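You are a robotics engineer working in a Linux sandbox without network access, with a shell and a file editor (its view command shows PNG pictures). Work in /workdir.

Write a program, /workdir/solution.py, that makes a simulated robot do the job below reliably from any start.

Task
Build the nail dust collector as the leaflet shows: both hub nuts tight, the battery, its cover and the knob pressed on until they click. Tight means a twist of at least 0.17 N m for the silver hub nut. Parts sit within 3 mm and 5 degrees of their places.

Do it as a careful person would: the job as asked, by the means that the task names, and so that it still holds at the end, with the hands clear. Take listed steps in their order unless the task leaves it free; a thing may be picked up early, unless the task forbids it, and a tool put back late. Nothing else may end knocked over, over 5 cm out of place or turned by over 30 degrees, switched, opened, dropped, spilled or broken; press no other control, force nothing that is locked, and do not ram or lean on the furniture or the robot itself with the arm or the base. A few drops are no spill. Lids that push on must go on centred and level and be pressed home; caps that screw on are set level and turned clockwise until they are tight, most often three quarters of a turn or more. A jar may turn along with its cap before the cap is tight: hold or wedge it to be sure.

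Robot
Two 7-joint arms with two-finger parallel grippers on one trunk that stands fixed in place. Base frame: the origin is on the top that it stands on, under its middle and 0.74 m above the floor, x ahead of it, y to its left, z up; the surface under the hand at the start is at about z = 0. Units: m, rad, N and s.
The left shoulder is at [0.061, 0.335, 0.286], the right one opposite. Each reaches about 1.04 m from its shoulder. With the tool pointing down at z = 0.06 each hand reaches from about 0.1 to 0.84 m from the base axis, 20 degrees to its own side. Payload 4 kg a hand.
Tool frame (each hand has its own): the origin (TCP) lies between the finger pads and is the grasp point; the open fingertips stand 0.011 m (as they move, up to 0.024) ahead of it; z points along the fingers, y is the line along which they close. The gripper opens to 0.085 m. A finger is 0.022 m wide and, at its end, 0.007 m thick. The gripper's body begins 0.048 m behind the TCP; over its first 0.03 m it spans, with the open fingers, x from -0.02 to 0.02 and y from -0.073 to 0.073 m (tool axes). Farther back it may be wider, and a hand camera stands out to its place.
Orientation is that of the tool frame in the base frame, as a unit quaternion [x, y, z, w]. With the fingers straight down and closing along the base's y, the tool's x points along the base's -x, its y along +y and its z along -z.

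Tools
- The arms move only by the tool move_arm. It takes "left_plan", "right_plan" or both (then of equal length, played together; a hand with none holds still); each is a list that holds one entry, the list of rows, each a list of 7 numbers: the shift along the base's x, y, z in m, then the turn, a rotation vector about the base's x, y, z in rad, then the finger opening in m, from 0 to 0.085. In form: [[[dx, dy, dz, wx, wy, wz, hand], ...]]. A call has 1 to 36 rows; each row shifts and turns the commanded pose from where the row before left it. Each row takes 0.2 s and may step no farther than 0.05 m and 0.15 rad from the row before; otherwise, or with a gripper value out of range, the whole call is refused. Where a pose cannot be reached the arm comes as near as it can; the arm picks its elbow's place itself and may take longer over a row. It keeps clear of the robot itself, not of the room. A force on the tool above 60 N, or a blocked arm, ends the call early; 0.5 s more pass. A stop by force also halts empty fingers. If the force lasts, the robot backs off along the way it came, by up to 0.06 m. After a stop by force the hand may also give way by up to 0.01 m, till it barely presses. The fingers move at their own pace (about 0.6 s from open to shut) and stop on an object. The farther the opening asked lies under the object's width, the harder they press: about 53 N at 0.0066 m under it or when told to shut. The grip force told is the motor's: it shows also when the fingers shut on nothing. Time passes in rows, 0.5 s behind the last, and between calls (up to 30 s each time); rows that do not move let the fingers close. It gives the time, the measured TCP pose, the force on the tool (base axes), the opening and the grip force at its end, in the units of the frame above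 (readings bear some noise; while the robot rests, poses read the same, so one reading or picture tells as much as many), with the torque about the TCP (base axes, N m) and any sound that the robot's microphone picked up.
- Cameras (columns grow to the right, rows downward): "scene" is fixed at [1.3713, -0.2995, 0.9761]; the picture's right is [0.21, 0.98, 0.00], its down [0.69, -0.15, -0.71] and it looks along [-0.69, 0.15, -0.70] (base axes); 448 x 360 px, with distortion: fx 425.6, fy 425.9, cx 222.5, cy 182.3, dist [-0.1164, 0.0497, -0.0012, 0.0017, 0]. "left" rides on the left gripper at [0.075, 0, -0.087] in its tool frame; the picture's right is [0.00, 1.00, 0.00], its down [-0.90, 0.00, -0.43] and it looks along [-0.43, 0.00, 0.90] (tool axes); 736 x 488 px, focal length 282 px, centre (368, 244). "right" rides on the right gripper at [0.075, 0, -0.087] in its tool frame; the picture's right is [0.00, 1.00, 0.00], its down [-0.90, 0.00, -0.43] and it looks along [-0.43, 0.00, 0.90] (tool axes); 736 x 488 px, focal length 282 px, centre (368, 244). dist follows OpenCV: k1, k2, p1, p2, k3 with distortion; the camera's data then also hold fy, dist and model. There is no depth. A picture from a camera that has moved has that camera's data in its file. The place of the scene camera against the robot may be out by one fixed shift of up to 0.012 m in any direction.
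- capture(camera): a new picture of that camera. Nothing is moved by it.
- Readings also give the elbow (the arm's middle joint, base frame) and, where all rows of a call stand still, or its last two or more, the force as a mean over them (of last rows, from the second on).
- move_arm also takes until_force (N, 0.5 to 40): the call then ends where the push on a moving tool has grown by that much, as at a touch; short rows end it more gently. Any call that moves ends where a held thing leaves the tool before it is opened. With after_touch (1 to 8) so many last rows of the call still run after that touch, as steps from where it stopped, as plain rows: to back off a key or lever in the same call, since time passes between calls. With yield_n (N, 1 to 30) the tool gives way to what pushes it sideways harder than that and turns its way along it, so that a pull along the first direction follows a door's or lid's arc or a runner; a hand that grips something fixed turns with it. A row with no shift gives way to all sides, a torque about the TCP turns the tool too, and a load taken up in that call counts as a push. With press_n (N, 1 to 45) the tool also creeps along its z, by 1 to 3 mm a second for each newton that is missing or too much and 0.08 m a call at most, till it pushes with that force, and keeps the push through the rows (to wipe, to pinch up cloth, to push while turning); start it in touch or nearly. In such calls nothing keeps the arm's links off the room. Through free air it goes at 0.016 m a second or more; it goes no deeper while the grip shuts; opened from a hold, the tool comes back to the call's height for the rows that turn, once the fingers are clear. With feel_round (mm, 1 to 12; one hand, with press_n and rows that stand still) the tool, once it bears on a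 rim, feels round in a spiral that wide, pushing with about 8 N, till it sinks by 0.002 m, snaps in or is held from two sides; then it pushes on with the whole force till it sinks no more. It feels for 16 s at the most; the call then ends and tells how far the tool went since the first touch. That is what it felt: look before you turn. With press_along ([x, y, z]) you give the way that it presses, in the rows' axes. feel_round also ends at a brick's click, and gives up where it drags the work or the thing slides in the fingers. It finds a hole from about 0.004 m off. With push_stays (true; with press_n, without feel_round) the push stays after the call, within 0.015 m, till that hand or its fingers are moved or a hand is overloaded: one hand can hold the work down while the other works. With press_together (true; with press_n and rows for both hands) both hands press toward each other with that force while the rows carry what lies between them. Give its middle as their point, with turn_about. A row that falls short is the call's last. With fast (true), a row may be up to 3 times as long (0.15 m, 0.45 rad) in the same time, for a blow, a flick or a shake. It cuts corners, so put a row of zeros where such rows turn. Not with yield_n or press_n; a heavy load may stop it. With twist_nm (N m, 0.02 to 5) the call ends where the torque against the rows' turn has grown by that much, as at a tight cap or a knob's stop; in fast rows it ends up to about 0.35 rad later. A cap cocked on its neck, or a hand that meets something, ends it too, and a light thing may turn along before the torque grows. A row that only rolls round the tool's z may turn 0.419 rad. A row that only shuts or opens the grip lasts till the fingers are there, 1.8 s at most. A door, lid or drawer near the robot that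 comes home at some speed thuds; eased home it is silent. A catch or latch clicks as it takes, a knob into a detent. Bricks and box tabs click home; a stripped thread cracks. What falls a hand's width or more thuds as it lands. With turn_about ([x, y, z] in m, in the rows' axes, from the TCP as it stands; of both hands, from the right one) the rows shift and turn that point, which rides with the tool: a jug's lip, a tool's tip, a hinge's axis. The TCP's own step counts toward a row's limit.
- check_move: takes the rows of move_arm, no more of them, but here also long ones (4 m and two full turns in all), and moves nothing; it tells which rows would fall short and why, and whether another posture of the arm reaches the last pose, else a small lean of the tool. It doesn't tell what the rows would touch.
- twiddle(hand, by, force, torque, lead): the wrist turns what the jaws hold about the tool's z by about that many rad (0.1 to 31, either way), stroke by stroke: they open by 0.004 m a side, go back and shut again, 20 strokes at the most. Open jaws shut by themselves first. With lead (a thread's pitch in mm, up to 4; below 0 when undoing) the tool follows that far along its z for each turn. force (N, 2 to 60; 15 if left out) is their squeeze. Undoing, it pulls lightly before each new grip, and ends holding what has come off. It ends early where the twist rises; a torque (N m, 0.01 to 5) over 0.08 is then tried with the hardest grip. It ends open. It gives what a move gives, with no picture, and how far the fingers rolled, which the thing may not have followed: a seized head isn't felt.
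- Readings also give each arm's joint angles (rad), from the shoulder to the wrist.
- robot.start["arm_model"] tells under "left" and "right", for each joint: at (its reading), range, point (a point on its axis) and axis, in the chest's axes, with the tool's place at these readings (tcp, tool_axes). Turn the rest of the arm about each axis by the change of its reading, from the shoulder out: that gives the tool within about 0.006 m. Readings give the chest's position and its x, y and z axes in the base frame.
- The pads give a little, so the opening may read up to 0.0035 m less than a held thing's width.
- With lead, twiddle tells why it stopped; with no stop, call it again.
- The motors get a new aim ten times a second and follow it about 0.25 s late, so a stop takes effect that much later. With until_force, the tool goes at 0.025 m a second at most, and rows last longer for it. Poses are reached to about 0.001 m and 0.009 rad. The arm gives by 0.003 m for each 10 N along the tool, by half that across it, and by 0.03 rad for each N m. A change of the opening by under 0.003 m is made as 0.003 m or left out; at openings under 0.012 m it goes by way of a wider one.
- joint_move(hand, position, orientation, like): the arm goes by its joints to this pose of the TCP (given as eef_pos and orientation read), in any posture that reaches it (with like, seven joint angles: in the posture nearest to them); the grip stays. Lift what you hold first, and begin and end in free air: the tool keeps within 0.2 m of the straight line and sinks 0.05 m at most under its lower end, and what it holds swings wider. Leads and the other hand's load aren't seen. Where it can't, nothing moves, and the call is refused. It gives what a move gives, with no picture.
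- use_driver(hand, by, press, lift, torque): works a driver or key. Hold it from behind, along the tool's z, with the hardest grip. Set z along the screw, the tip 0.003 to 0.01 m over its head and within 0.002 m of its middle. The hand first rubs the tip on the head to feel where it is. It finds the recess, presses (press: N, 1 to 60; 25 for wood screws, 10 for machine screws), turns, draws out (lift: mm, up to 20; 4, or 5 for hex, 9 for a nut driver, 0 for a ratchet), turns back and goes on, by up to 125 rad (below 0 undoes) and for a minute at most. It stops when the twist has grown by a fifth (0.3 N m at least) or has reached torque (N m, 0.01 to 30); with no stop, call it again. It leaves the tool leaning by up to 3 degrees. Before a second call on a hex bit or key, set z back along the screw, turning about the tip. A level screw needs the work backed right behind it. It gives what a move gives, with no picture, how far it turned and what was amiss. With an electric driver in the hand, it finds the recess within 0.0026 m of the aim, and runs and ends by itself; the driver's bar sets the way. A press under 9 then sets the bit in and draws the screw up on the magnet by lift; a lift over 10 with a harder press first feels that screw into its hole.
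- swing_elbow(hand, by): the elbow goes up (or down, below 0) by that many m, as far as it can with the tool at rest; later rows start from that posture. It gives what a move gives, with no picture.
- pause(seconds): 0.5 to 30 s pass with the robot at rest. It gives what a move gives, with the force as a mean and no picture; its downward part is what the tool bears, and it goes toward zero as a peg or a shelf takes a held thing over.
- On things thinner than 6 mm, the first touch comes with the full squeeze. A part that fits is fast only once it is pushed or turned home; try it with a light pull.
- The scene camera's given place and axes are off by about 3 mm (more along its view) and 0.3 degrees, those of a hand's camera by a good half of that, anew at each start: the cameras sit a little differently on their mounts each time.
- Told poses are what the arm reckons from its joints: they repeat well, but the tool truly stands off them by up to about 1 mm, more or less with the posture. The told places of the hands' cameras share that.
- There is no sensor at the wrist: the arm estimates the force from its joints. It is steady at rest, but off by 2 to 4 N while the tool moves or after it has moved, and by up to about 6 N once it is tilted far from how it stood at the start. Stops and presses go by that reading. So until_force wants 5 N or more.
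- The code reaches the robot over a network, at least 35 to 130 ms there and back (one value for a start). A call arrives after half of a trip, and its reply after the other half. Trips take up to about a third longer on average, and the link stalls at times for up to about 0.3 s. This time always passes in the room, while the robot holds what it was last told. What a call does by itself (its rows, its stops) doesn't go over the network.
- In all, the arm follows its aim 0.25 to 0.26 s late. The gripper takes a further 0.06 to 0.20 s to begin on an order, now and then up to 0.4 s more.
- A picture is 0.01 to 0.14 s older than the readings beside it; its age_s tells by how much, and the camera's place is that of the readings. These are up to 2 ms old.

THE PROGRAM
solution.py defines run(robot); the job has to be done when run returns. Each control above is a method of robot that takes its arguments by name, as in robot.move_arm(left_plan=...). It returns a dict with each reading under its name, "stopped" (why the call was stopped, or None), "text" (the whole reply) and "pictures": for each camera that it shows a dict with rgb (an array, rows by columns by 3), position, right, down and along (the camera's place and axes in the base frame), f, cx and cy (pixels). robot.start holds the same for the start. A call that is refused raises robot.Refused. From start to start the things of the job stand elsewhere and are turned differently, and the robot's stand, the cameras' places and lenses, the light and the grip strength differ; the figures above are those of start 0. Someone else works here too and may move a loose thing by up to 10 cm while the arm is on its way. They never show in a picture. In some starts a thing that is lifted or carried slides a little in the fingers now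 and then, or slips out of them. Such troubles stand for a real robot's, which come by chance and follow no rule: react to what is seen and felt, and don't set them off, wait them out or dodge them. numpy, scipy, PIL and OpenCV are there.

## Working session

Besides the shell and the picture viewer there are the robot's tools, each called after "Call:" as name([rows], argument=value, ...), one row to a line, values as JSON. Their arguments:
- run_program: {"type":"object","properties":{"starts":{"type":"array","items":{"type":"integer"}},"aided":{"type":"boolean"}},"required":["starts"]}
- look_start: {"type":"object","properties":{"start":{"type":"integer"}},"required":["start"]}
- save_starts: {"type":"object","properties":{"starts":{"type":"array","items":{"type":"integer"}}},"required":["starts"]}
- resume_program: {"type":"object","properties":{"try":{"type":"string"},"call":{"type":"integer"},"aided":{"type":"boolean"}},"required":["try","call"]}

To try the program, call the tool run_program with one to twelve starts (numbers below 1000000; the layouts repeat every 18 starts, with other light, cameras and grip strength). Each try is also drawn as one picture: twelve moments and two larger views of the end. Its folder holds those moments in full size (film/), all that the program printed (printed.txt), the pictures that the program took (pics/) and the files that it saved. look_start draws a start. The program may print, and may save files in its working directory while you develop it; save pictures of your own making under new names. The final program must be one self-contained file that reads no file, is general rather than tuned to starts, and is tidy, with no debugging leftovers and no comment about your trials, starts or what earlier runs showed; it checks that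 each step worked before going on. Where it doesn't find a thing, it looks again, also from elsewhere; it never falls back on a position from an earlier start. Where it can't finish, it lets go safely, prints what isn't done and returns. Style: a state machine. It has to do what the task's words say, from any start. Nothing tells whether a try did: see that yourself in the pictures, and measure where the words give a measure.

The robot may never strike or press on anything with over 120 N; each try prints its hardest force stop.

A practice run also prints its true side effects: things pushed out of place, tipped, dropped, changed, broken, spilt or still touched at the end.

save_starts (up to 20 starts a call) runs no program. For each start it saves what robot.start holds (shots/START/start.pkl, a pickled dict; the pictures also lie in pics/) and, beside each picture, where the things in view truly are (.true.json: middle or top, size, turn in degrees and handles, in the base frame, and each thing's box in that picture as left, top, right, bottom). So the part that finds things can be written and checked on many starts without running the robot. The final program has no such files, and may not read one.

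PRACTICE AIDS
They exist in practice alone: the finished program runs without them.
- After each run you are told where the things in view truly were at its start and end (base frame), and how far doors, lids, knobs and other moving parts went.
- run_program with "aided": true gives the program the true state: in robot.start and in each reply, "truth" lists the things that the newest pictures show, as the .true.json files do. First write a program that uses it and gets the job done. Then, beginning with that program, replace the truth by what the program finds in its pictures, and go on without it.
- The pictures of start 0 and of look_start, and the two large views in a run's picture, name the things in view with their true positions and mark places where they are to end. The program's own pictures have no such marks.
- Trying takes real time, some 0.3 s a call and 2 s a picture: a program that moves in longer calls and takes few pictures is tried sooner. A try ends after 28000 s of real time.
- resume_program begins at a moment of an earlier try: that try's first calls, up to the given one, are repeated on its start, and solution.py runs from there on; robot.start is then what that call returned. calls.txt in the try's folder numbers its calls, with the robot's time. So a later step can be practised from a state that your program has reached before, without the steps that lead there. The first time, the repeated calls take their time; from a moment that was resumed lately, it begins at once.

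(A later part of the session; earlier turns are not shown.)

```bash
cd /workdir; ls; wc -l src/*.py; cat build.sh; cat ed.py
```

```text
build.sh
devtail.py
dv.py
ed.py
final.py
pics
rep.sh
runs
shots
slips.py
solution.py
src
src_old1
src_old2
src_old3
src_old4
start0
t.py
t2.py
t3.py
t4.py
t5.py
t6.py
t7.py
t8.py
t9.py
v
vt.py
x1.py
x2.py
x3.py
x4.py
x5.py
x6.py
x7.py
x8.py
xh.py
xlib.py
  141 src/arm.py
  125 src/geom.py
  441 src/job.py
  159 src/kit.py
  118 src/plan.py
  160 src/search.py
  173 src/vision.py
 1317 total
#!/bin/bash
# build.sh [final | dev [python lines to append]]
cd /workdir
cat src/geom.py src/kit.py src/vision.py src/search.py src/arm.py src/plan.py src/job.py > final.py
if [ "$1" = final ]; then cp final.py solution.py; else cat final.py devtail.py > solution.py; echo "$2" >> solution.py; fi
python -c "import solution" && wc -l final.py
def sub(f,*pairs):
    s=open(f).read()
    for a,b in pairs:
        assert s.count(a)==1,(f,a,s.count(a))
        s=s.replace(a,b)
    open(f,'w').write(s)
def between(f,a,b,new):
    s=open(f).read(); assert s.count(a)==1,(f,a,s.count(a)); i=s.index(a); j=s.index(b,i+1) if b else len(s)
    open(f,'w').write(s[:i]+new+s[j:])
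```

```bash
cd /workdir; cat src/geom.py src/kit.py
```

```text
import copy
from collections import Counter

import cv2
import numpy as np
from scipy.spatial.transform import Rotation

MM = 0.001
DEG = np.pi / 180
UP = np.array([0.0, 0.0, 1.0])


# ---------------------------------------------------------------- geometry

def wrap(angle, period=2 * np.pi):
    return (angle + period / 2) % period - period / 2


def turn(rotvec):
    return Rotation.from_rotvec(rotvec).as_matrix()


def rotvec_of(matrix):
    return Rotation.from_matrix(matrix).as_rotvec()


def frame(position=(0, 0, 0), axes=None):
    pose = np.eye(4)
    pose[:3, 3] = position
    if axes is not None:
        pose[:3, :3] = axes
    return pose


def level(x, y, z, yaw=0.0):
    return frame((x, y, z), turn(yaw * UP))


def inverse(pose):
    return frame(-pose[:3, :3].T @ pose[:3, 3], pose[:3, :3].T)


def apply(pose, points):
    return np.asarray(points) @ pose[:3, :3].T + pose[:3, 3]


def shifted(pose, shift):
    return frame(pose[:3, 3] + shift, pose[:3, :3])


def at_height(pose, z):
    return shifted(pose, (z - pose[2, 3]) * UP)


def yaw_of(pose):
    return np.arctan2(pose[1, 0] - pose[0, 1], pose[0, 0] + pose[1, 1])


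def tilt_of(pose):
    return np.arccos(np.clip(pose[2, 2], -1, 1))


def gap_between(a, b):
    return np.linalg.norm(a[:2, 3] - b[:2, 3])


def is_near(a, b, distance, angle):
    between = inverse(a) @ b
    return np.linalg.norm(between[:3, 3]) < distance and np.linalg.norm(rotvec_of(between[:3, :3])) < angle


def rounded_distance(x, y, block):
    """Signed distance from the outline of a block, in its plane."""
    cx, cy, width, depth, radius = block[:5]
    a = np.abs(x - cx) - width / 2 + radius
    b = np.abs(y - cy) - depth / 2 + radius
    return np.hypot(np.maximum(a, 0), np.maximum(b, 0)) + np.minimum(np.maximum(a, b), 0) - radius


def rounded_outline(cx, cy, width, depth, radius, z, spacing):
    """Evenly spaced points and their tangents, anticlockwise round a rounded rectangle."""
    half = np.array([width / 2 - radius, depth / 2 - radius])
    points, tangents = [], []
    for side, signs in enumerate(((1, 1), (-1, 1), (-1, -1), (1, -1))):
        start = side * np.pi / 2
        corner = half * signs
        count = int(round(radius * np.pi / 2 / spacing))
        count = max(count, 4) if half.max() < 1e-6 else count
        for angle in start + (np.arange(count) + 0.5) / max(count, 1) * np.pi / 2:
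            points.append(corner + radius * np.array([np.cos(angle), np.sin(angle)]))
            tangents.append([-np.sin(angle), np.cos(angle)])
        outward = np.array([-np.sin(start), np.cos(start)])
        along = np.array([-outward[1], outward[0]])
        length = 2 * half[side % 2]
        count = int(round(length / spacing))
        for travel in (np.arange(count) + 0.5) / max(count, 1) * length:
            points.append(corner + radius * outward + travel * along)
            tangents.append(along)
    points, tangents = np.array(points), np.array(tangents)
    return np.c_[points + (cx, cy), np.full(len(points), z)], np.c_[tangents, np.zeros(len(points))]


def helix(diameter, bottom, top):
    angles = np.arange(12) * np.pi / 6
    return np.c_[diameter / 2 * np.cos(angles), diameter / 2 * np.sin(angles), np.linspace(bottom, top, 12)]


def hidden(points, eye, blocks, margin):
    """Which points are screened from the eye by upright blocks, all given in one frame."""
    ray = eye - points
    ray[np.abs(ray) < 1e-9] = 1e-9
    screened = np.zeros(len(points), bool)
    for block in blocks:
        cx, cy, width, depth, _, bottom, top = block
        low = np.array([cx - width / 2, cy - depth / 2, bottom]) - margin
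        high = np.array([cx + width / 2, cy + depth / 2, top]) + margin
        a, b = (low - points) / ray, (high - points) / ray
        enter = np.maximum(np.minimum(a, b).max(1), 0)
        leave = np.minimum(np.maximum(a, b).min(1), 1)
        hit = np.flatnonzero((enter < leave) & ~screened)
        steps = enter[hit, None] + (leave - enter)[hit, None] * np.linspace(0.02, 0.98, 9)
        x, y = (points[hit, k, None] + steps * ray[hit, k, None] for k in (0, 1))
        screened[hit] = (rounded_distance(x, y, block) < margin).any(1)
    return screened


# ---------------------------------------------------------------- the kit

BOARD_TOP = 8 * MM
BOARD = np.array([0, -62, 650, 340, 20]) * MM


class Shape:
    """A part's model, given in mm with the origin in the middle of its underside.

    An outline is (x, y, width, depth, corner radius, z, weight), a block is (x, y, width, depth,
    corner radius, bottom, top). Blocks screen the view; with the bulk they are what a finger can hit.
    The face shows the part's colour; the mark is a shaft or bore (diameter, bottom, top) that stands
    out from the face. A grip is (x, y, fingertip height, heading, width, cost).
    The clarity is the share of the outlines that shows against the part's own colour.
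    """

    def __init__(self, name, period, outlines, blocks, face, colour, grips=(), bulk=(), mark=None, clarity=1.0):
        self.name, self.period, self.colour, self.grips, self.clarity = name, period * DEG, colour, grips, clarity
        self.blocks = np.array(blocks, float) * MM
        self.solids = np.array([*blocks, *bulk], float) * MM
        self.height = outlines[0][5] * MM
        self.top = self.blocks[:, 6].max()
        self.radius = np.hypot(*outlines[0][2:4]) / 2 * MM if period else outlines[0][2] / 2 * MM
        spacing = np.clip(self.radius / 25, 1 * MM, 2.5 * MM)
        traced = [rounded_outline(*np.array(outline[:6], float) * MM, spacing) for outline in outlines]
        self.points = np.vstack([points for points, _ in traced])
        self.tangents = np.vstack([tangents for _, tangents in traced])
        self.weights = np.concatenate([np.full(len(t[0]), float(o[6])) for t, o in zip(traced, outlines)])
        self.face = np.vstack([rounded_outline(*np.array(ring, float) * MM, 2 * spacing)[0] for ring in face])
        self.mark = None if mark is None else helix(*np.array(mark, float) * MM)
        self.footprint = traced[0][0] * (1, 1, 0)

    def turned_like(self, pose, other):
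        """Of the poses that look the same for this shape, the one that is turned most like another."""
        spin = wrap(yaw_of(other) - yaw_of(pose))
        return pose @ level(0, 0, 0, spin - wrap(spin, self.period) if self.period else spin)

    def with_part(self, part, seat, weight):
        """This shape with a part fixed to it, whose outlines count by the weight."""
        whole = copy.copy(self)
        offset = np.r_[seat[:2], 0, 0, 0, seat[2], seat[2]]
        whole.blocks = np.vstack([self.blocks, part.blocks + offset])
        whole.solids = np.vstack([self.solids, part.solids + offset])
        whole.points = np.vstack([self.points, part.points + seat])
        whole.tangents = np.vstack([self.tangents, part.tangents])
        whole.weights = np.r_[self.weights, weight * part.weights]
        return whole


def disc(diameter, *rest):
    return (0, 0, diameter, diameter, diameter / 2) + rest


BASE = Shape(
    "base", 360,
    [(0, 0, 200, 196, 12, 24.5, 1)]
    + [(x, 5, 35.2, 35.2, 3, 26, 0.7) for x in (-44.5, 44.5)] + [(-40, -72, 67.2, 33.2, 3, 26, 0.7)]
    + [(x, 5, 32.8, 32.8, 2, 24.7, 1) for x in (-44.5, 44.5)] + [(-40, -72, 64.8, 30.8, 2, 24.7, 1)],
    [(0, 0, 200, 196, 12, 0, 22), (60, -72, 6, 6, 3, 26, 37)]
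    + [(x, 76, 9.4, 9.4, 4.7, 26, 42) for x in (-50, 50)]
    + [(x, y, 8, 8, 0, 26, 34) for x in (-82.5, 82.5) for y in (-33, 43)],
    [(0, 0, 186, 184, 10, 26), (0, 10, 30, 100, 5, 26)], "white",
    bulk=[(0, 0, 200, 196, 12, 0, 26)])
MOTOR = Shape(
    "motor", 90,
    [(0, 0, 32, 32, 3, 25, 0.8), (0, 0, 30.2, 30.2, 2, 26, 0.4), disc(4, 57, 1.5)]
    + [(0, 0, 32, 32, 3, z, 0.6) for z in (19.4, 6.4, 1)],
    [(0, 0, 32, 32, 3, 1, 25), disc(5.6, 25, 56)],
    [(0, 0, 24, 24, 3, 26), (0, 0, 16, 16, 3, 26)], "black",
    [(0, 0, 12, 0, 32, 0)], mark=(0, 31, 56))
IMPELLER = Shape(
    "impeller", 0,
    [disc(72, 2, 0.5), disc(20, 19.7, 1), disc(6.4, 20, 1)],
    [disc(20, 0, 19.5), disc(72, 0, 2)],
    [disc(14, 20), disc(40, 2), disc(60, 2)], "teal",
    [(0, 0, 10.5, 0, 20, 0)], [disc(72, 0, 9)])
NUT = Shape(
    "hub nut", 0,
    [disc(24.4, 12, 1), disc(6.3, 12, 1.5), disc(24, 0, 0.3)],
    [disc(24, 0, 12)],
    [disc(13, 12), disc(18, 12)], "silver",
    [(0, 0, 1.7, 0, 24, 0)], mark=(4.8, 12, 12))
BATTERY = Shape(
    "battery", 180,
    [(0, 0, 64, 30, 3, 23, 1), (0, 0, 62.4, 28.3, 2, 24, 0.5), (0, 0, 64, 30, 3, 0.6, 0.8)],
    [(0, 0, 64, 30, 3, 1, 23)],
    [(0, 0, 56, 23, 2, 24), (0, 0, 40, 2, 0, 24)], "orange",
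    [(0, 0, 10, 0, 30, 0), (0, 0, 10, 90, 64, 1)])
KNOB = Shape(
    "knob", 0,
    [disc(22, 16, 1), disc(23.7, 0, 1)],
    [disc(22, 0, 16), disc(23.7, 0, 3)],
    [disc(4, 16), disc(10, 16), disc(16, 16)], "black",
    [(0, 0, 4, 0, 24, 0)])
COVER = Shape(
    "battery cover", 180,
    [(0, 0, 72, 38, 5, 12.2, 1), (0, 0, 68.5, 34.4, 3.5, 14, 0.5), (0, 0, 72, 38, 5, 0.3, 0.8)],
    [(0, 0, 72, 38, 5, 0, 12.2), (0, 0, 68.5, 34.4, 3.5, 12, 14)],
    [(0, 0, 62, 28, 3, 14), (0, 0, 44, 10, 0, 14)], "pink",
    [(0, 0, 2.5, 0, 38, 0), (0, 0, 2.5, 90, 72, 1)])
SHROUD = Shape(
    "shroud", 180,
    [(0, 0, 182, 93, 5, 75, 1), (0, 0, 174, 85, 1, 74, 0.7), (0, 0, 4, 85, 0, 66.7, 0.5),
     (0, 0, 182, 93, 5, 0, 1)],
    [(0, y, 174, 4, 0, 0, 74) for y in (-44.5, 44.5)] + [(x, 0, 4, 85, 0, 0, 74) for x in (-89, 89)]
    + [(0, 0, 4, 85, 0, 0, 66.7)],
    [(0, 0, 178, 89, 3, 75), (0, 0, 174, 85, 0, 62)], "pink",
    [(0, 0, 48, 90, 4, 0), (89, 0, 55, 90, 4, 2)] + [(x, 44.5, 55, 0, 4, 1) for x in (-20, 20)])
FILTER = Shape(
    "filter", 180,
    [(0, 0, 83, 83, 3, 12, 1)] + [(x, 0, 36, 76, 0, 12, 1) for x in (-20, 20)] + [(0, 0, 83, 83, 3, 0, 0.5)],
    [(0, 0, 83, 83, 3, 0, 12), (0, 0, 4, 28, 0, 12, 25)],
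    [(0, 0, 79.5, 79.5, 1, 12), (0, 0, 0.5, 76, 0, 12)], "blue",
    [(0, 0, 14, 90, 4, 0), (0, 0, 14, 0, 28, 2)])
GRILLE = Shape(
    "grille", 180,
    [(0, 0, 182, 93, 6, 8.3, 1), (0, 0, 165.6, 76.6, 0, 8.3, 0.8)],
    [(0, 0, 182, 93, 6, 6, 8.3), (0, 0, 172, 83, 2, 0, 6), (0, 0, 6, 32, 0, 8, 20)],
    [(0, 0, 174, 85, 3, 8.3)], "steel",
    [(0, 0, 10, 90, 6, 0), (0, 0, 10, 0, 32, 2)])
REST = Shape(
    "wrist rest", 180,
    [(0, 0, 160, 34, 12, 72, 1), (0, 0, 156, 30.4, 11, 76.6, 0.4), (0, 0, 145.8, 20, 9, 80, 1),
     (0, 0, 158, 34, 10, 0, 1)],
    [(0, 0, 160, 34, 12, 20, 72), (0, 0, 158, 34, 10, 0, 20), (0, 0, 145.8, 20, 9, 72, 80)],
    [(0, 0, 150, 25, 10, 78), (0, 0, 130, 8, 3, 80)], "maroon",
    [(0, 0, 68, 0, 34, 0)], clarity=0.8)


class Step:
    """A step of the leaflet. Places and the heights of the part's underside are in mm on the base.

    The part meets its guides at entry, goes down to stop in the fingers and ends at home. Its
    outlines then help to place later parts, by a weight that is low where it sits loosely.
    """

    def __init__(self, shape, x, y, entry, stop, home, finish=None, push=10, weight=0.5):
        self.shape, self.finish, self.push, self.weight = shape, finish, push, weight
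        self.seat = np.array([x, y, home]) * MM
        self.entry, self.stop = entry * MM, stop * MM

    def place(self, base, pose, height):
        """The pose over the seat that a part reaches from its own with the least turn."""
        return self.shape.turned_like(base @ level(*self.seat[:2], height), pose)


FANS = (-44.5, 44.5)
STEPS = (
    [Step(MOTOR, x, 5, 26, 16, 12) for x in FANS]
    + [Step(IMPELLER, x, 5, 69, 38, 38) for x in FANS]
    + [Step(NUT, x, 5, 69, 64, 58, "screw") for x in FANS]
    + [Step(BATTERY, -40, -72, 26, 19, 12, "click", push=22),
       Step(KNOB, 60, -72, 37, 27, 26, "click"),
       Step(COVER, -40, -72, 36, 27, 26, "click"),
       Step(SHROUD, 0, 5, 34, 26, 26, weight=1.0)]
    + [Step(FILTER, x, 5, 101, 74, 74, weight=0.02) for x in FANS]
    + [Step(GRILLE, 0, 5, 101, 95, 95, weight=0.1),
       Step(REST, 0, 76, 42, 37.5, 26, "sink")])
```

```bash
cd /workdir; cat src/vision.py src/search.py
```

```text
# ---------------------------------------------------------------- pictures

GAZE = turn((0, -13 * DEG, 0)) @ UP

# How well a model has to match a picture, from 0 to 1.
LIKELY = 0.45
SURE = 0.58
PLAIN = 0.68


def fingertip_lead(opening):
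    """How far the fingertips stand ahead of the TCP; they swing on an arc."""
    return np.sqrt(0.0574 ** 2 - (opening / 2 - 0.006) ** 2) - 0.0334


def gripper_blocks(opening):
    tip, half = fingertip_lead(opening), opening / 2
    blocks = [(0, 0, 0.07, 0.07, 0.01, -0.12, -0.061)]
    for side in (-1, 1):
        blocks.append((0, side * (half + 0.0035), 0.022, 0.007, 0, tip - 0.04, tip - 0.001))
        blocks.append((0, side * (half + 0.012), 0.018, 0.012, 0, tip - 0.05, tip - 0.007))
        blocks.append((0, side * (half + 0.022), 0.036, 0.038, 0, -0.08, tip - 0.048))
        blocks.append((0, side * 0.05, 0.03, 0.04, 0, -0.1, tip - 0.064))
    return blocks


class View:
    """A hand camera's picture with the pose of the tool that took it."""

    def __init__(self, picture, tool, mount, opening):
        self.image = np.asarray(picture["rgb"], np.float32)
        self.focal = float(picture["f"])
        self.centre = np.array([picture["cx"], picture["cy"]], float) - 0.5
        self.tool, self.mount, self.opening = tool, mount, opening

    @property
    def camera(self):
        return self.tool @ self.mount

    def project(self, points):
        local = apply(inverse(self.camera), points)
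        return self.focal * local[:, :2] / np.maximum(local[:, 2:], 1e-3) + self.centre, local

    def middle(self, height):
        """The point at a height that the open part of the picture is centred on."""
        ray = self.tool[:3, :3] @ GAZE
        return self.camera[:3, 3] + ray * (height - self.camera[2, 3]) / min(ray[2], -0.3)

    def sample(self, pixels):
        pixels = np.asarray(pixels, np.float32)
        return cv2.remap(self.image, pixels[..., 0], pixels[..., 1], cv2.INTER_CUBIC,
                         borderMode=cv2.BORDER_REPLICATE)

    def sees(self, points, others=()):
        """Which points are in the frame and screened neither by the gripper nor by other things."""
        pixels, local = self.project(points)
        size = np.array(self.image.shape[1::-1])
        seen = (local[:, 2] > 0.02) & (pixels > 4).all(1) & (pixels < size - 5).all(1)
        eye = self.camera[:3, 3]
        rays = (points - eye) / np.linalg.norm(points - eye, axis=1, keepdims=True)
        near = [(shape.blocks, pose) for shape, pose in others if np.linalg.norm(
            np.cross(rays, pose[:3, 3] - eye), axis=1).min(initial=1.0) < np.hypot(shape.radius, shape.top)]
        for blocks, pose in [(gripper_blocks(self.opening), self.tool)] + near:
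            into = inverse(pose)
            seen[seen] = ~hidden(apply(into, points[seen]), apply(into, eye), blocks, 1.5 * MM)
        return seen


class EdgeSearch:
    """The picture's edges that lie across the outline of a shape at a supposed pose."""

    def __init__(self, view, shape, pose, others, reach):
        self.view = view
        eye = apply(inverse(pose), view.camera[:3, 3])
        keep = ~hidden(shape.points, eye, shape.blocks, -0.2 * MM)
        keep[keep] = view.sees(apply(pose, shape.points[keep]), others)
        self.index = np.flatnonzero(keep)
        self.points, self.weights = shape.points[keep], shape.weights[keep]
        if len(self.points) == 0:
            return
        self.pixels, _ = view.project(apply(pose, self.points))
        along = view.project(apply(pose, self.points + 0.1 * MM * shape.tangents[keep]))[0] - self.pixels
        along /= np.linalg.norm(along, axis=1, keepdims=True) + 1e-12
        self.normals = along[:, ::-1] * (1, -1)
        offsets = np.arange(-np.ceil(reach) - 1, np.ceil(reach) + 1.25, 0.5)
        across = self.pixels[:, None] + offsets[None, :, None] * self.normals[:, None]
        profile = np.mean([view.sample(across + k * along[:, None]) for k in (-1.4, -0.7, 0, 0.7, 1.4)], 0)
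        slope = np.sqrt(((profile[:, 2:] - profile[:, :-2]) ** 2).mean(2))
        before, here, after = slope[:, :-2], slope[:, 1:-1], slope[:, 2:]
        strongest = cv2.dilate(slope, np.ones((1, 11), np.uint8))[:, 1:-1]
        peak = (here > before) & (here >= after)
        self.offsets = offsets[2:-2] + 0.25 * peak * (after - before) / np.maximum(2 * here - before - after, 1e-6)
        self.strengths = peak * here ** 2 / (here ** 2 + 6.0 ** 2) * (here / (strongest + 1e-6)) ** 2

    def match(self, pose, spread):
        """Per outline point: the miss in pixels, its weight, and its change with a shift in camera axes."""
        pixels, local = self.view.project(apply(pose, self.points))
        misses = self.offsets - ((pixels - self.pixels) * self.normals).sum(1)[:, None]
        claims = self.strengths * np.exp(-0.5 * (misses / spread) ** 2)
        total = claims.sum(1)
        miss = (claims * misses).sum(1) / (total + 1e-9)
        slope = np.c_[self.normals, -(self.normals * local[:, :2]).sum(1) / local[:, 2]]
        return miss, self.weights * total / (total + 0.2), slope * self.view.focal / local[:, 2:], local

    def support(self, pose):
        """The share of the visible outline that lies on an edge."""
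        pixels, _ = self.view.project(apply(pose, self.points))
        misses = self.offsets - ((pixels - self.pixels) * self.normals).sum(1)[:, None]
        return (np.sqrt(self.strengths) * np.exp(-0.5 * (misses / 0.8) ** 2)).max(1) @ self.weights


RESTING = np.array([50 * MM, 50 * MM, 0.01 * MM, 0.01 * DEG, 0.01 * DEG, 30 * DEG])
SEATED = np.array([0.25 * MM, 0.25 * MM, 0.01 * MM, 0.01 * DEG, 0.01 * DEG, 0.5 * DEG])
LEANING = np.array([20 * MM, 20 * MM, 6 * MM, 8 * DEG, 8 * DEG, 20 * DEG])


def fit(views, shape, pose, slack=RESTING, others=(), reach=6.0, pivot=None, mount_slack=None):
    """Move a shape until its outlines lie on the edges of the views; gives the pose and its support.

    slack tells how readily the pose strays along and about the axes of a pivot fixed to the shape.
    With mount_slack, the camera's place on the gripper is fitted along with it and written into the views.
    """
    pivot = frame(shape.height * UP) if pivot is None else pivot
    first_pose, first_mount, into_pivot = pose, views[0].mount, inverse(pivot)
    stiffness = np.r_[slack[:5], slack[5] if shape.period else 1e-7, mount_slack or [1e-7] * 6] ** -2.0
    for spread in np.geomspace(reach / 2, 0.6, 2 + int(reach // 2)):
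        searches = [EdgeSearch(view, shape, pose, others, 2.5 * spread + 1) for view in views]
        searches = [search for search in searches if len(search.points) >= 8]
        if not searches:
            return pose, 0.0
        for _ in range(4):
            strayed = [inverse(first_pose @ pivot) @ pose @ pivot, inverse(first_mount) @ views[0].mount]
            strayed = np.concatenate([np.r_[s[:3, 3], rotvec_of(s[:3, :3])] for s in strayed])
            normal, pull = np.diag(stiffness), -stiffness * strayed
            for search in searches:
                miss, weight, slope, local = search.match(pose, spread)
                own = slope @ (search.view.camera[:3, :3].T @ (pose @ pivot)[:3, :3])
                rows = np.c_[own, np.cross(apply(into_pivot, search.points), own), -slope, -np.cross(local, slope)]
                weight = weight / (1.0 + spread ** 2)
                normal += rows.T @ (rows * weight[:, None])
                pull += rows.T @ (weight * miss)
            step = np.linalg.solve(normal, pull)
            pose = pose @ pivot @ frame(step[:3], turn(step[3:6])) @ into_pivot
            if mount_slack:
                mount = views[0].mount @ frame(step[6:9], turn(step[9:]))
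                for view in views:
                    view.mount = mount
    return pose, sum(s.support(pose) for s in searches) / sum(s.weights.sum() for s in searches) / shape.clarity


PADS = frame((0, 0, 15 * MM))


def fit_held(view, shape, last, reach=2):
    """Fit a part's pose in the tool's frame; it can slide along the pads and swing between them."""
    slack = np.array([0.5 * MM, 0.15 * MM, 0.7 * MM, 0.1 * DEG, 1.2 * DEG, 0.2 * DEG])
    pose, support = fit([view], shape, view.tool @ last, slack, reach=reach, pivot=inverse(last) @ PADS)
    return inverse(view.tool) @ pose, support


def find_held(view, shape, last):
    """A held part's pose and support; it counts as unmoved unless it fits clearly better elsewhere."""
    best = fit_held(view, shape, last)
    for swings in ((-8, -4, 0, 4, 8), (-30, -24, -18, -13, 13, 18, 24, 30)):
        slips = [PADS @ frame((x * MM, 0, z * MM), turn((0, swing * DEG, 0))) @ inverse(PADS) @ last
                 for x in (-2.5, 0, 2.5) for z in (0, 2.5, 5, 7.5, 10) for swing in swings]
        tries = sorted((fit_held(view, shape, slip, 3.9) for slip in slips), key=lambda entry: -entry[1])
        moved = max((fit_held(view, shape, held) for held, _ in tries[:5]), key=lambda entry: entry[1])
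        best = moved if moved[1] > best[1] + 0.04 else best
        if best[1] > SURE:
            break
    return best

# ---------------------------------------------------------------- finding things

FLOORS = (BOARD_TOP, BOARD_TOP + 26 * MM, 0.0)

# Bounds on log(red / green), log(blue / green) and brightness.
COLOURS = {
    "white": ((-0.14, 0.16), (-0.18, 0.10), (105, 256)),
    "silver": ((-0.14, 0.16), (-0.18, 0.12), (70, 256)),
    "steel": ((-0.14, 0.16), (-0.18, 0.12), (60, 256)),
    "black": ((-0.15, 0.16), (-0.14, 0.14), (10, 150)),
    "teal": ((-9.0, -0.17), (-0.20, 0.20), (25, 240)),
    "orange": ((0.08, 9.0), (-9.0, -0.28), (50, 256)),
    "pink": ((0.04, 0.65), (-0.28, 0.04), (50, 256)),
    "blue": ((-9.0, -0.09), (0.09, 9.0), (40, 256)),
    "maroon": ((0.25, 9.0), (-0.05, 0.5), (20, 190)),
}


def has_colour(rgb, name):
    rgb = np.maximum(rgb, 1.0)
    values = (np.log(rgb[..., 0] / rgb[..., 1]), np.log(rgb[..., 2] / rgb[..., 1]), rgb.mean(-1))
    return np.all([(low < value) & (value < high) for value, (low, high) in zip(values, COLOURS[name])], 0)


def sight(view, shape, pose, others=()):
    return view.sees(apply(pose, shape.face), others).mean()


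def rate(view, shape, pose, others=()):
    """From 0 to 1: how well the outlines, the colour and the mark of a part show at a pose."""
    face = apply(pose, shape.face)
    seen = view.sees(face, others)
    search = EdgeSearch(view, shape, pose, others, 2.5)
    if not seen.any() or len(search.points) < 8:
        return 0.0
    rgb = view.sample(view.project(face[seen])[0][None])[0]
    shade = np.median(rgb.mean(1))
    matching = has_colour(rgb, shape.colour)
    if shape.colour in ("black", "silver"):
        matching &= np.abs(rgb.mean(1) - shade) < 15 + 0.2 * shade
    rating = search.support(pose) / search.weights.sum() / shape.clarity
    rating *= min(1.0, matching.mean() / 0.7, seen.mean() / 0.5)
    if shape.mark is not None and view.sees(apply(pose, shape.mark), others).all():
        contrast = np.abs(view.sample(view.project(apply(pose, shape.mark))[0][None])[0].mean(1) - shade)
        rating *= np.clip(np.percentile(contrast, 75) / 25, 0.4, 1.0)
    return rating


def free_pixels(view, others, floor):
    """A mask of the picture without the gripper and without the known things that rise above a floor."""
    mask = np.ones(view.image.shape[:2], np.float32)
    solids = [(block, view.tool) for block in gripper_blocks(view.opening + 4 * MM)]
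    solids += [(block, pose) for shape, pose in others for block in shape.solids if pose[2, 3] + block[6] > floor + MM]
    for (cx, cy, width, depth, radius, bottom, top), pose in solids:
        ring = [(cx + a * (width / 2 - radius * k), cy + b * (depth / 2 - radius * (1 - k)), z)
                for a in (-1, 1) for b in (-1, 1) for k in (0, 1) for z in (bottom, top)]
        pixels, local = view.project(apply(pose, ring))
        if local[:, 2].max() > 0.02:
            cv2.fillConvexPoly(mask, cv2.convexHull(np.clip(pixels, -5000, 5000).astype(np.int32)), 0)
    return cv2.erode(mask, np.ones((5, 5), np.uint8))


def stamp(points, values, size):
    image = np.zeros((size, size), np.float32)
    cells = np.rint(points + size // 2).astype(int)
    np.add.at(image, (cells[:, 1], cells[:, 0]), values / len(points))
    return image


def candidates(view, shape, floor, span, others):
    """Rough upright poses on a floor, by matching outline and colour in a top view made of the picture."""
    height = floor + shape.height
    pixel = (view.camera[2, 3] - height) / view.focal
    step = shape.radius / (16 if shape.period else 10)
    fine = int(np.clip(round(step / pixel), 1, 3))
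    cells = 2 * int((span + shape.radius) / step)
    ticks = (np.arange(cells * fine) - (fine - 1) / 2) / fine * step
    corner = view.middle(height)[:2] - cells / 2 * step
    xs, ys = np.meshgrid(corner[0] + ticks, corner[1] + ticks)
    pixels, local = view.project(np.c_[xs.ravel(), ys.ravel(), np.full(xs.size, height)])
    pixels[local[:, 2] < 0.02] = -1
    u, v = (np.clip(pixels[:, k], -9, 9999).reshape(xs.shape).astype(np.float32) for k in (0, 1))
    top = cv2.remap(cv2.GaussianBlur(view.image, (0, 0), max(0.3 * step / fine / pixel, 0.3)), u, v, cv2.INTER_LINEAR)
    valid = cv2.erode(cv2.remap(free_pixels(view, others, floor), u, v, cv2.INTER_NEAREST), np.ones((3, 3), np.uint8))

    gx, gy = (cv2.Sobel(top, -1, *order, scale=1 / 8) for order in ((1, 0), (0, 1)))
    scale = valid / ((gx * gx + gy * gy).mean(2) + 5.0 ** 2)
    cos2, sin2, coloured = (
        cv2.GaussianBlur(cv2.resize(image, (cells, cells), interpolation=cv2.INTER_AREA), (0, 0), 0.6)
        for image in ((gy * gy - gx * gx).mean(2) * scale, -2 * (gx * gy).mean(2) * scale,
                      has_colour(top, shape.colour) * valid))

    flat = np.abs(shape.points[:, 2] - shape.height) < 2.5 * MM
    face = shape.face[np.abs(shape.face[:, 2] - shape.height) < 8 * MM]
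    size = 2 * int(shape.radius / step) + 5
    best, best_yaw = np.zeros(cos2.shape, np.float32), np.zeros(cos2.shape)
    for yaw in np.arange(0, max(shape.period, 1e-3), 1.5 * step / shape.radius):
        spin = turn(yaw * UP)[:2, :2].T / step
        outline = shape.points[flat, :2] @ spin
        doubled = 2 * (np.arctan2(shape.tangents[flat, 1], shape.tangents[flat, 0]) + yaw)
        edge = sum(cv2.filter2D(image, -1, stamp(outline, values, size), borderType=cv2.BORDER_CONSTANT)
                   for image, values in ((cos2, np.cos(doubled)), (sin2, np.sin(doubled))))
        colour = cv2.filter2D(coloured, -1, stamp(face[:, :2] @ spin, 1.0, size), borderType=cv2.BORDER_CONSTANT)
        score = edge * (0.1 + colour)
        best_yaw[score > best] = yaw
        best = np.maximum(best, score)

    least = max(0.4 * best.max(), 0.04)
    for _ in range(8):
        row, column = np.unravel_index(best.argmax(), best.shape)
        if best[row, column] < least:
            break
        yield level(corner[0] + column * step, corner[1] + row * step, floor, best_yaw[row, column])
        cv2.circle(best, (int(column), int(row)), size // 5, 0, -1)


def confirm(views, shape, pose, others):
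    """The ratings of a pose in the views that have it in sight."""
    ratings = []
    for view in views:
        if sight(view, shape, pose, others) > 0.6:
            fitted = fit([view], shape, pose, others=others, reach=3)[0]
            ratings.append(rate(view, shape, fitted, others) if gap_between(fitted, pose) < 3.5 * MM else 0.0)
    return ratings


def detect(views, shape, floor, span, others=()):
    """Rated poses of a shape that stands on a floor and is none of the other things, the best first."""
    found = []
    for view in views:
        for rough in candidates(view, shape, floor, span, others):
            for yaw in np.arange(4) * np.pi / 2 if shape.period > np.pi else [0]:
                pose = rough @ level(0, 0, 0, yaw)
                reach = np.clip(view.focal * shape.radius / 12 / np.linalg.norm(view.camera[:3, 3] - pose[:3, 3]), 4, 12)
                pose = fit([view], shape, pose, others=others, reach=reach)[0]
                rating = rate(view, shape, pose, others)
                if rating > 0.35 and not overlaps(shape, pose, others):
                    seconds = confirm([other for other in views if other is not view], shape, pose, others)
                    found.append((np.mean([rating, *seconds]) * (1.0 if seconds else 0.9), pose))
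    return sorted(found, key=lambda entry: -entry[0])


def pin_down(views, shape, rough, others):
    """The rating and pose of a part that close views show; it may lean, as over the board's edge."""
    def best(starts, slack):
        poses = [fit(views, shape, start, slack, others, reach=10)[0] for start in starts]
        ratings = [confirm(views, shape, pose, others) for pose in poses]
        return max(((sum(r) / max(len(r), 2), pose) for r, pose in zip(ratings, poses)), key=lambda entry: entry[0])

    middle, lean = frame(shape.height * UP), min(5 * MM / shape.radius, 15 * DEG)
    tilts = [frame(axes=turn((lean * np.cos(way), lean * np.sin(way), 0))) for way in np.arange(6) * np.pi / 3]
    upright = best([at_height(rough, floor) for floor in FLOORS], RESTING)
    leaning = best([rough @ middle @ tilt @ inverse(middle) for tilt in [frame()] + tilts], LEANING)
    return leaning if leaning[0] > upright[0] + 0.06 else upright


def overlaps(shape, pose, others):
    points = shape.footprint[::3] * np.array([0.8, 0.4, 0.0])[:, None, None]
    return clearance(apply(pose, points.reshape(-1, 3) + 3 * MM * UP), others) < 0
```

```bash
cd /workdir; cat src/arm.py src/plan.py
```

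```text
# ---------------------------------------------------------------- the arm

OPEN = 85 * MM
WRIST = 0.31
STILL = np.zeros(6)
FLIP = np.diag([1.0, -1.0, -1.0])
MOUNT = frame((0.075, 0, -0.0875), turn((0, -25.48 * DEG, 0)) @ turn(90 * DEG * UP))


def tool_pose(position, heading, lean=0.0):
    """The tool pointing down with its camera towards the heading, leaning about its closing axis."""
    return frame(position, turn(heading * UP) @ FLIP @ turn((0, lean, 0)))


def heading_and_lean(tool):
    axis = np.cross(-UP, tool[:3, 2])
    size = np.linalg.norm(axis)
    tilt = axis / max(size, 1e-9) * np.arctan2(size, -tool[2, 2])
    upright = turn(-tilt) @ tool[:3, :3]
    return np.arctan2(upright[1, 0], upright[0, 0]), upright.T @ tilt


class Arm:
    """One arm with its gripper and camera."""

    def __init__(self, robot, side):
        self.robot, self.side = robot, side
        self.sense = 1 if side == "right" else -1
        first_joint = robot.start["arm_model"][side]["point"][0]
        self.shoulder = np.multiply(first_joint, (1, 1, 0)) + robot.start["chest position"]
        self.opening, self.mount, self.sounds = OPEN, MOUNT, ""
        self.read(robot.start)

    def read(self, reply):
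        axes = Rotation.from_quat(reply[self.side + "_orientation"]).as_matrix()
        self.tool = frame(reply[self.side + "_eef_pos"], axes)
        self.force = np.array(reply[self.side + "_force"])
        self.width = reply[self.side + "_gripper_width"]
        self.joints = reply[self.side + "_joint angles"]
        self.sounds += str(reply.get("heard") or "")
        return reply

    def view_of(self, reply):
        return View(reply["pictures"][self.side], self.tool, self.mount, self.width)

    def look(self):
        self.read(self.robot.pause(seconds=0.5))
        return self.view_of(self.robot.capture(camera=self.side))

    def wrist(self, tool):
        return tool[:3, 3] - WRIST * tool[:3, 2] - self.shoulder

    def reaches(self, tool, lift=0.0):
        wrist = self.wrist(tool)
        return np.linalg.norm(wrist) > 0.26 and np.linalg.norm(wrist + lift * UP) < 0.712

    def bearing(self, tool):
        return np.arctan2(*self.wrist(tool)[1::-1])

    def roll(self, tool):
        """The last joint's turn: zero where the camera is on the side away from the shoulder."""
        return wrap(heading_and_lean(tool)[0] - self.bearing(tool))

    def upright(self, position):
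        return tool_pose(position, self.bearing(tool_pose(position, 0)))

    def vantage(self, point, distance, roll):
        """A pose from which the camera sees a point; points far off or close by call for a lean."""
        bearing = self.bearing(tool_pose(point, 0))
        to_point = self.mount[:3, 3] + distance * GAZE
        for lean in np.array([0, 10, -10, 20, -20, 30, -30, 40]) * DEG:
            axes = turn(lean * np.array([np.sin(bearing), -np.cos(bearing), 0])) @ turn((bearing + roll) * UP) @ FLIP
            goal = frame(point - axes @ to_point, axes)
            if self.reaches(goal):
                return goal
        return None

    def play(self, steps, **options):
        """Run steps of shift and turn; tells whether they ran to their end."""
        rows = [[*map(float, step), float(self.opening)] for step in steps]
        for first in range(0, len(rows), 36):
            plan = {self.side + "_plan": [rows[first:first + 36]]}
            if self.read(self.robot.move_arm(**plan, **options))["stopped"]:
                return False
        return True

    def way_to(self, goal, pace, via=()):
        """The poses on the way to a goal by way of some points, turning the way that the last joint has room for."""
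        (heading, lean), (last_heading, last_lean) = heading_and_lean(self.tool), heading_and_lean(goal)
        sweep = wrap(last_heading - heading)
        roll = self.sense * self.joints[6] + sweep - wrap(self.bearing(goal) - self.bearing(self.tool))
        sweep -= 2 * np.pi * np.round(roll / (2 * np.pi))
        corners = np.array([self.tool[:3, 3], *via, goal[:3, 3]])
        marks = np.r_[0, np.cumsum(np.linalg.norm(np.diff(corners, axis=0), axis=1) + 1e-9)]
        count = int(1 + max(marks[-1] / pace, np.hypot(sweep, np.linalg.norm(last_lean - lean)) / 0.14))
        marks /= marks[-1]
        return [frame([np.interp(share, marks, values) for values in corners.T],
                      turn((heading + share * sweep) * UP) @ FLIP @ turn(lean + share * (last_lean - lean)))
                for share in np.union1d(np.linspace(0, 1, count + 1), marks)]

    def steps_to(self, goal, pace, via=()):
        way = self.way_to(goal, pace, via)
        return [np.r_[b[:3, 3] - a[:3, 3], rotvec_of(b[:3, :3] @ a[:3, :3].T)] for a, b in zip(way, way[1:])]

    def move(self, goal, pace=0.04, via=(), **options):
        return self.play(self.steps_to(goal, pace, via), **options)

    def slide(self, shift, pace=0.02, **options):
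        count = int(1 + np.linalg.norm(shift) / pace)
        return self.play([np.r_[np.divide(shift, count), 0, 0, 0]] * count, **options)

    def settle(self, goal, tolerance):
        """Close in on a pose in small steps, against the friction of the joints."""
        for gain in (1.0, 0.7, 0.6, 0.5):
            shift, twist = goal[:3, 3] - self.tool[:3, 3], rotvec_of(goal[:3, :3] @ self.tool[:3, :3].T)
            if np.linalg.norm(shift * (1, 1, 0.5)) < tolerance and np.linalg.norm(twist) < 20 * tolerance:
                break
            if not self.play([gain * step for step in self.steps_to(goal, 0.01)] + [STILL] * 2):
                return False
        return True

    def lower(self, goal, force, pace=0.005, beyond=0.0):
        """Go down to a pose, or beyond it, until something resists; tells how far above it that was."""
        for _ in range(4):
            before = self.tool[2, 3]
            self.move(shifted(goal, -beyond * UP), pace, until_force=force)
            if min(self.tool[2, 3] - goal[2, 3], before - self.tool[2, 3]) < 1.5 * MM:
                break
        return self.tool[2, 3] - goal[2, 3]

    def grip(self, opening):
        self.opening = float(np.clip(opening, 0, OPEN))
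        self.play([STILL] * 2)

    def take_posture(self, goal):
        """Go to a pose with the elbow up and the joints near the middle of their ranges."""
        like = [self.sense * self.bearing(goal), 0.5, 0.0, 1.3, 0.0, 1.3, self.sense * self.roll(goal)]
        self.read(self.robot.joint_move(
            hand=self.side, position=goal[:3, 3].tolist(),
            orientation=Rotation.from_matrix(goal[:3, :3]).as_quat().tolist(), like=[float(q) for q in like]))

# ---------------------------------------------------------------- choosing grasps and ways

HOVER = 12 * MM
CAMERA_BLOCK = (0.06, 0, 0.08, 0.06, 0, -0.13, -0.068)


def gripper_points(opening):
    points = []
    for cx, cy, width, depth, _, back, front in gripper_blocks(opening) + [CAMERA_BLOCK]:
        spans = ((cx - width / 2, cx + width / 2), (cy - depth / 2, cy + depth / 2))
        xs, ys = np.meshgrid(*(np.linspace(a, b, 2 + int((b - a) / 0.008)) for a, b in spans))
        points += [np.c_[xs.ravel(), ys.ravel(), np.full(xs.size, z)] for z in (front, (front + back) / 2)]
    return np.vstack(points)


def offsets(points, obstacles):
    """For each block of the obstacles: how far the points near it lie beside it and above it."""
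    for shape, pose in obstacles:
        local = apply(inverse(pose), points)
        local = local[np.hypot(local[:, 0], local[:, 1]) < shape.radius + 0.02]
        for block in shape.solids if len(local) else ():
            yield rounded_distance(local[:, 0], local[:, 1], block), local[:, 2] - block[6]


def clearance(points, obstacles):
    """The least distance from points, and all above them, to things that stand on the board."""
    return min((np.maximum(aside, above).min() for aside, above in offsets(points, obstacles)), default=1.0)


def headroom(points, obstacles, margin=15 * MM):
    """How high points pass over the board and over the things that lie within a margin of them."""
    return min([points[:, 2].min() - BOARD_TOP]
               + [above[aside < margin].min(initial=1.0) for aside, above in offsets(points, obstacles)])


def strain(arm, tool, opening, obstacles):
    """The cost of working at a tool pose; infinite where the arm or the fingers have no room."""
    roll, points = abs(arm.roll(tool)), apply(tool, gripper_points(opening))
    if roll > 2.2 or not arm.reaches(tool, lift=0.07) or points[:, 2].min() < 1 * MM:
        return np.inf
    room = clearance(points, obstacles)
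    folded = max(0, 0.29 - np.linalg.norm(arm.wrist(tool))) / 0.015
    cramped = max(0, 8 * MM - room) / (4 * MM)
    return 0.1 * roll ** 2 + folded ** 2 + cramped ** 2 + 10 * abs(tool[2, 1]) if room > 1 * MM else np.inf


def elbow_room(shape, pose, board, obstacles):
    """How much free board there is round a part that stands at a pose, up to 20 mm."""
    outline = apply(pose, shape.footprint[::3])
    inside = -rounded_distance(*apply(inverse(board), outline).T[:2], BOARD).max()
    return -1.0 if overlaps(shape, pose, obstacles) else min(inside, clearance(outline, obstacles), 20 * MM)


def spots(board, spacing):
    return [board @ level(x, y, 0) for x in np.arange(-0.3, 0.31, spacing) for y in np.arange(-0.19, 0.1, spacing)]


def free_places(arm, shape, board, obstacles):
    """Level poses, turned every way, at the handiest spot of the board that has room for a part."""
    def merit(pose):
        return elbow_room(shape, pose, board, obstacles) - 0.05 * abs(gap_between(pose, frame(arm.shoulder)) - 0.48)

    spot = max(spots(board, 0.02), key=merit)
    places = [spot @ level(0, 0, 0, k * np.pi / 4) for k in range(8)]
    return [place for place in places if elbow_room(shape, place, board, obstacles) > 5 * MM]


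def plan_carry(arm, shape, held, goal, board, obstacles):
    """The tool's height and the corners of a way that is low, short and as far as may be over free board."""
    points = np.vstack([gripper_points(arm.width), apply(held, shape.footprint)])
    goal, hang = at_height(goal, arm.tool[2, 3]), arm.tool[2, 3] - (arm.tool @ held)[2, 3]
    detours = [[at_height(spot, goal[2, 3])[:3, 3]] for spot in spots(board, 0.03)
               if gap_between(arm.tool, spot) + gap_between(spot, goal) < 1.4 * gap_between(arm.tool, goal)]
    ways = []
    for via in [[]] + detours:
        way = arm.way_to(goal, 0.015, via)
        height = HOVER - headroom(np.vstack([apply(at_height(pose, 0), points) for pose in way]), obstacles, 6 * MM)
        if not via or all(arm.reaches(at_height(pose, height)) for pose in way):
            room = [elbow_room(shape, at_height(pose @ held, BOARD_TOP), board, obstacles) for pose in way[1:]]
            lengths = [gap_between(a, b) for a, b in zip(way, way[1:])]
            risk = (height - hang) * np.dot(lengths, np.interp(room, (0, 20 * MM), (4, 1)))
            ways.append((risk, height, [np.r_[corner[:2], height] for corner in via]))
    return min(ways, key=lambda entry: entry[0])[1:]


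class Grasp:
    """The tool's pose on a part, with the width between the pads there.

    A makeshift grasp may lean steeply, and serves only to stand the part in a handier place.
    """

    def __init__(self, grip, spin, lean, makeshift):
        x, y, tip, heading, width, cost = grip
        axes = tool_pose((0, 0, 0), heading * DEG, lean)[:3, :3]
        self.width, self.makeshift = width * MM, makeshift
        tips = np.array([x, y, tip + 11 * abs(np.sin(lean))]) * MM
        self.tool = level(0, 0, 0, spin) @ frame(tips - fingertip_lead(self.width) * axes[:, 2], axes)
        self.cost = cost + abs(lean) / (8 * DEG) + 20 * makeshift
        self.ajar = min(self.width + 12 * MM, OPEN)


def plan_grasp(arm, shape, pose, ends, obstacles, makeshift=False):
    """The grasp that best suits both the part's pose and one of those that it may end in, or None."""
    spins = np.arange(0, 2 * np.pi - 1e-6, shape.period or 15 * DEG)
    leans = np.arange(-48, 49, 4) if makeshift else np.arange(-24, 25, 4)
    grasps = [Grasp((x, y, tip, heading + half, width, cost), spin, lean * DEG, makeshift)
              for x, y, tip, heading, width, cost in shape.grips
              for half in ((0, 180) if x or y else (0,)) for spin in spins for lean in leans]
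    best, best_cost = None, np.inf
    for grasp in sorted(grasps, key=lambda grasp: grasp.cost):
        cost = grasp.cost
        for places in ([pose], ends):
            if cost < best_cost:
                cost += min((strain(arm, place @ grasp.tool, grasp.ajar, obstacles) for place in places), default=np.inf)
        if cost < best_cost:
            best, best_cost = grasp, cost
    return best
```

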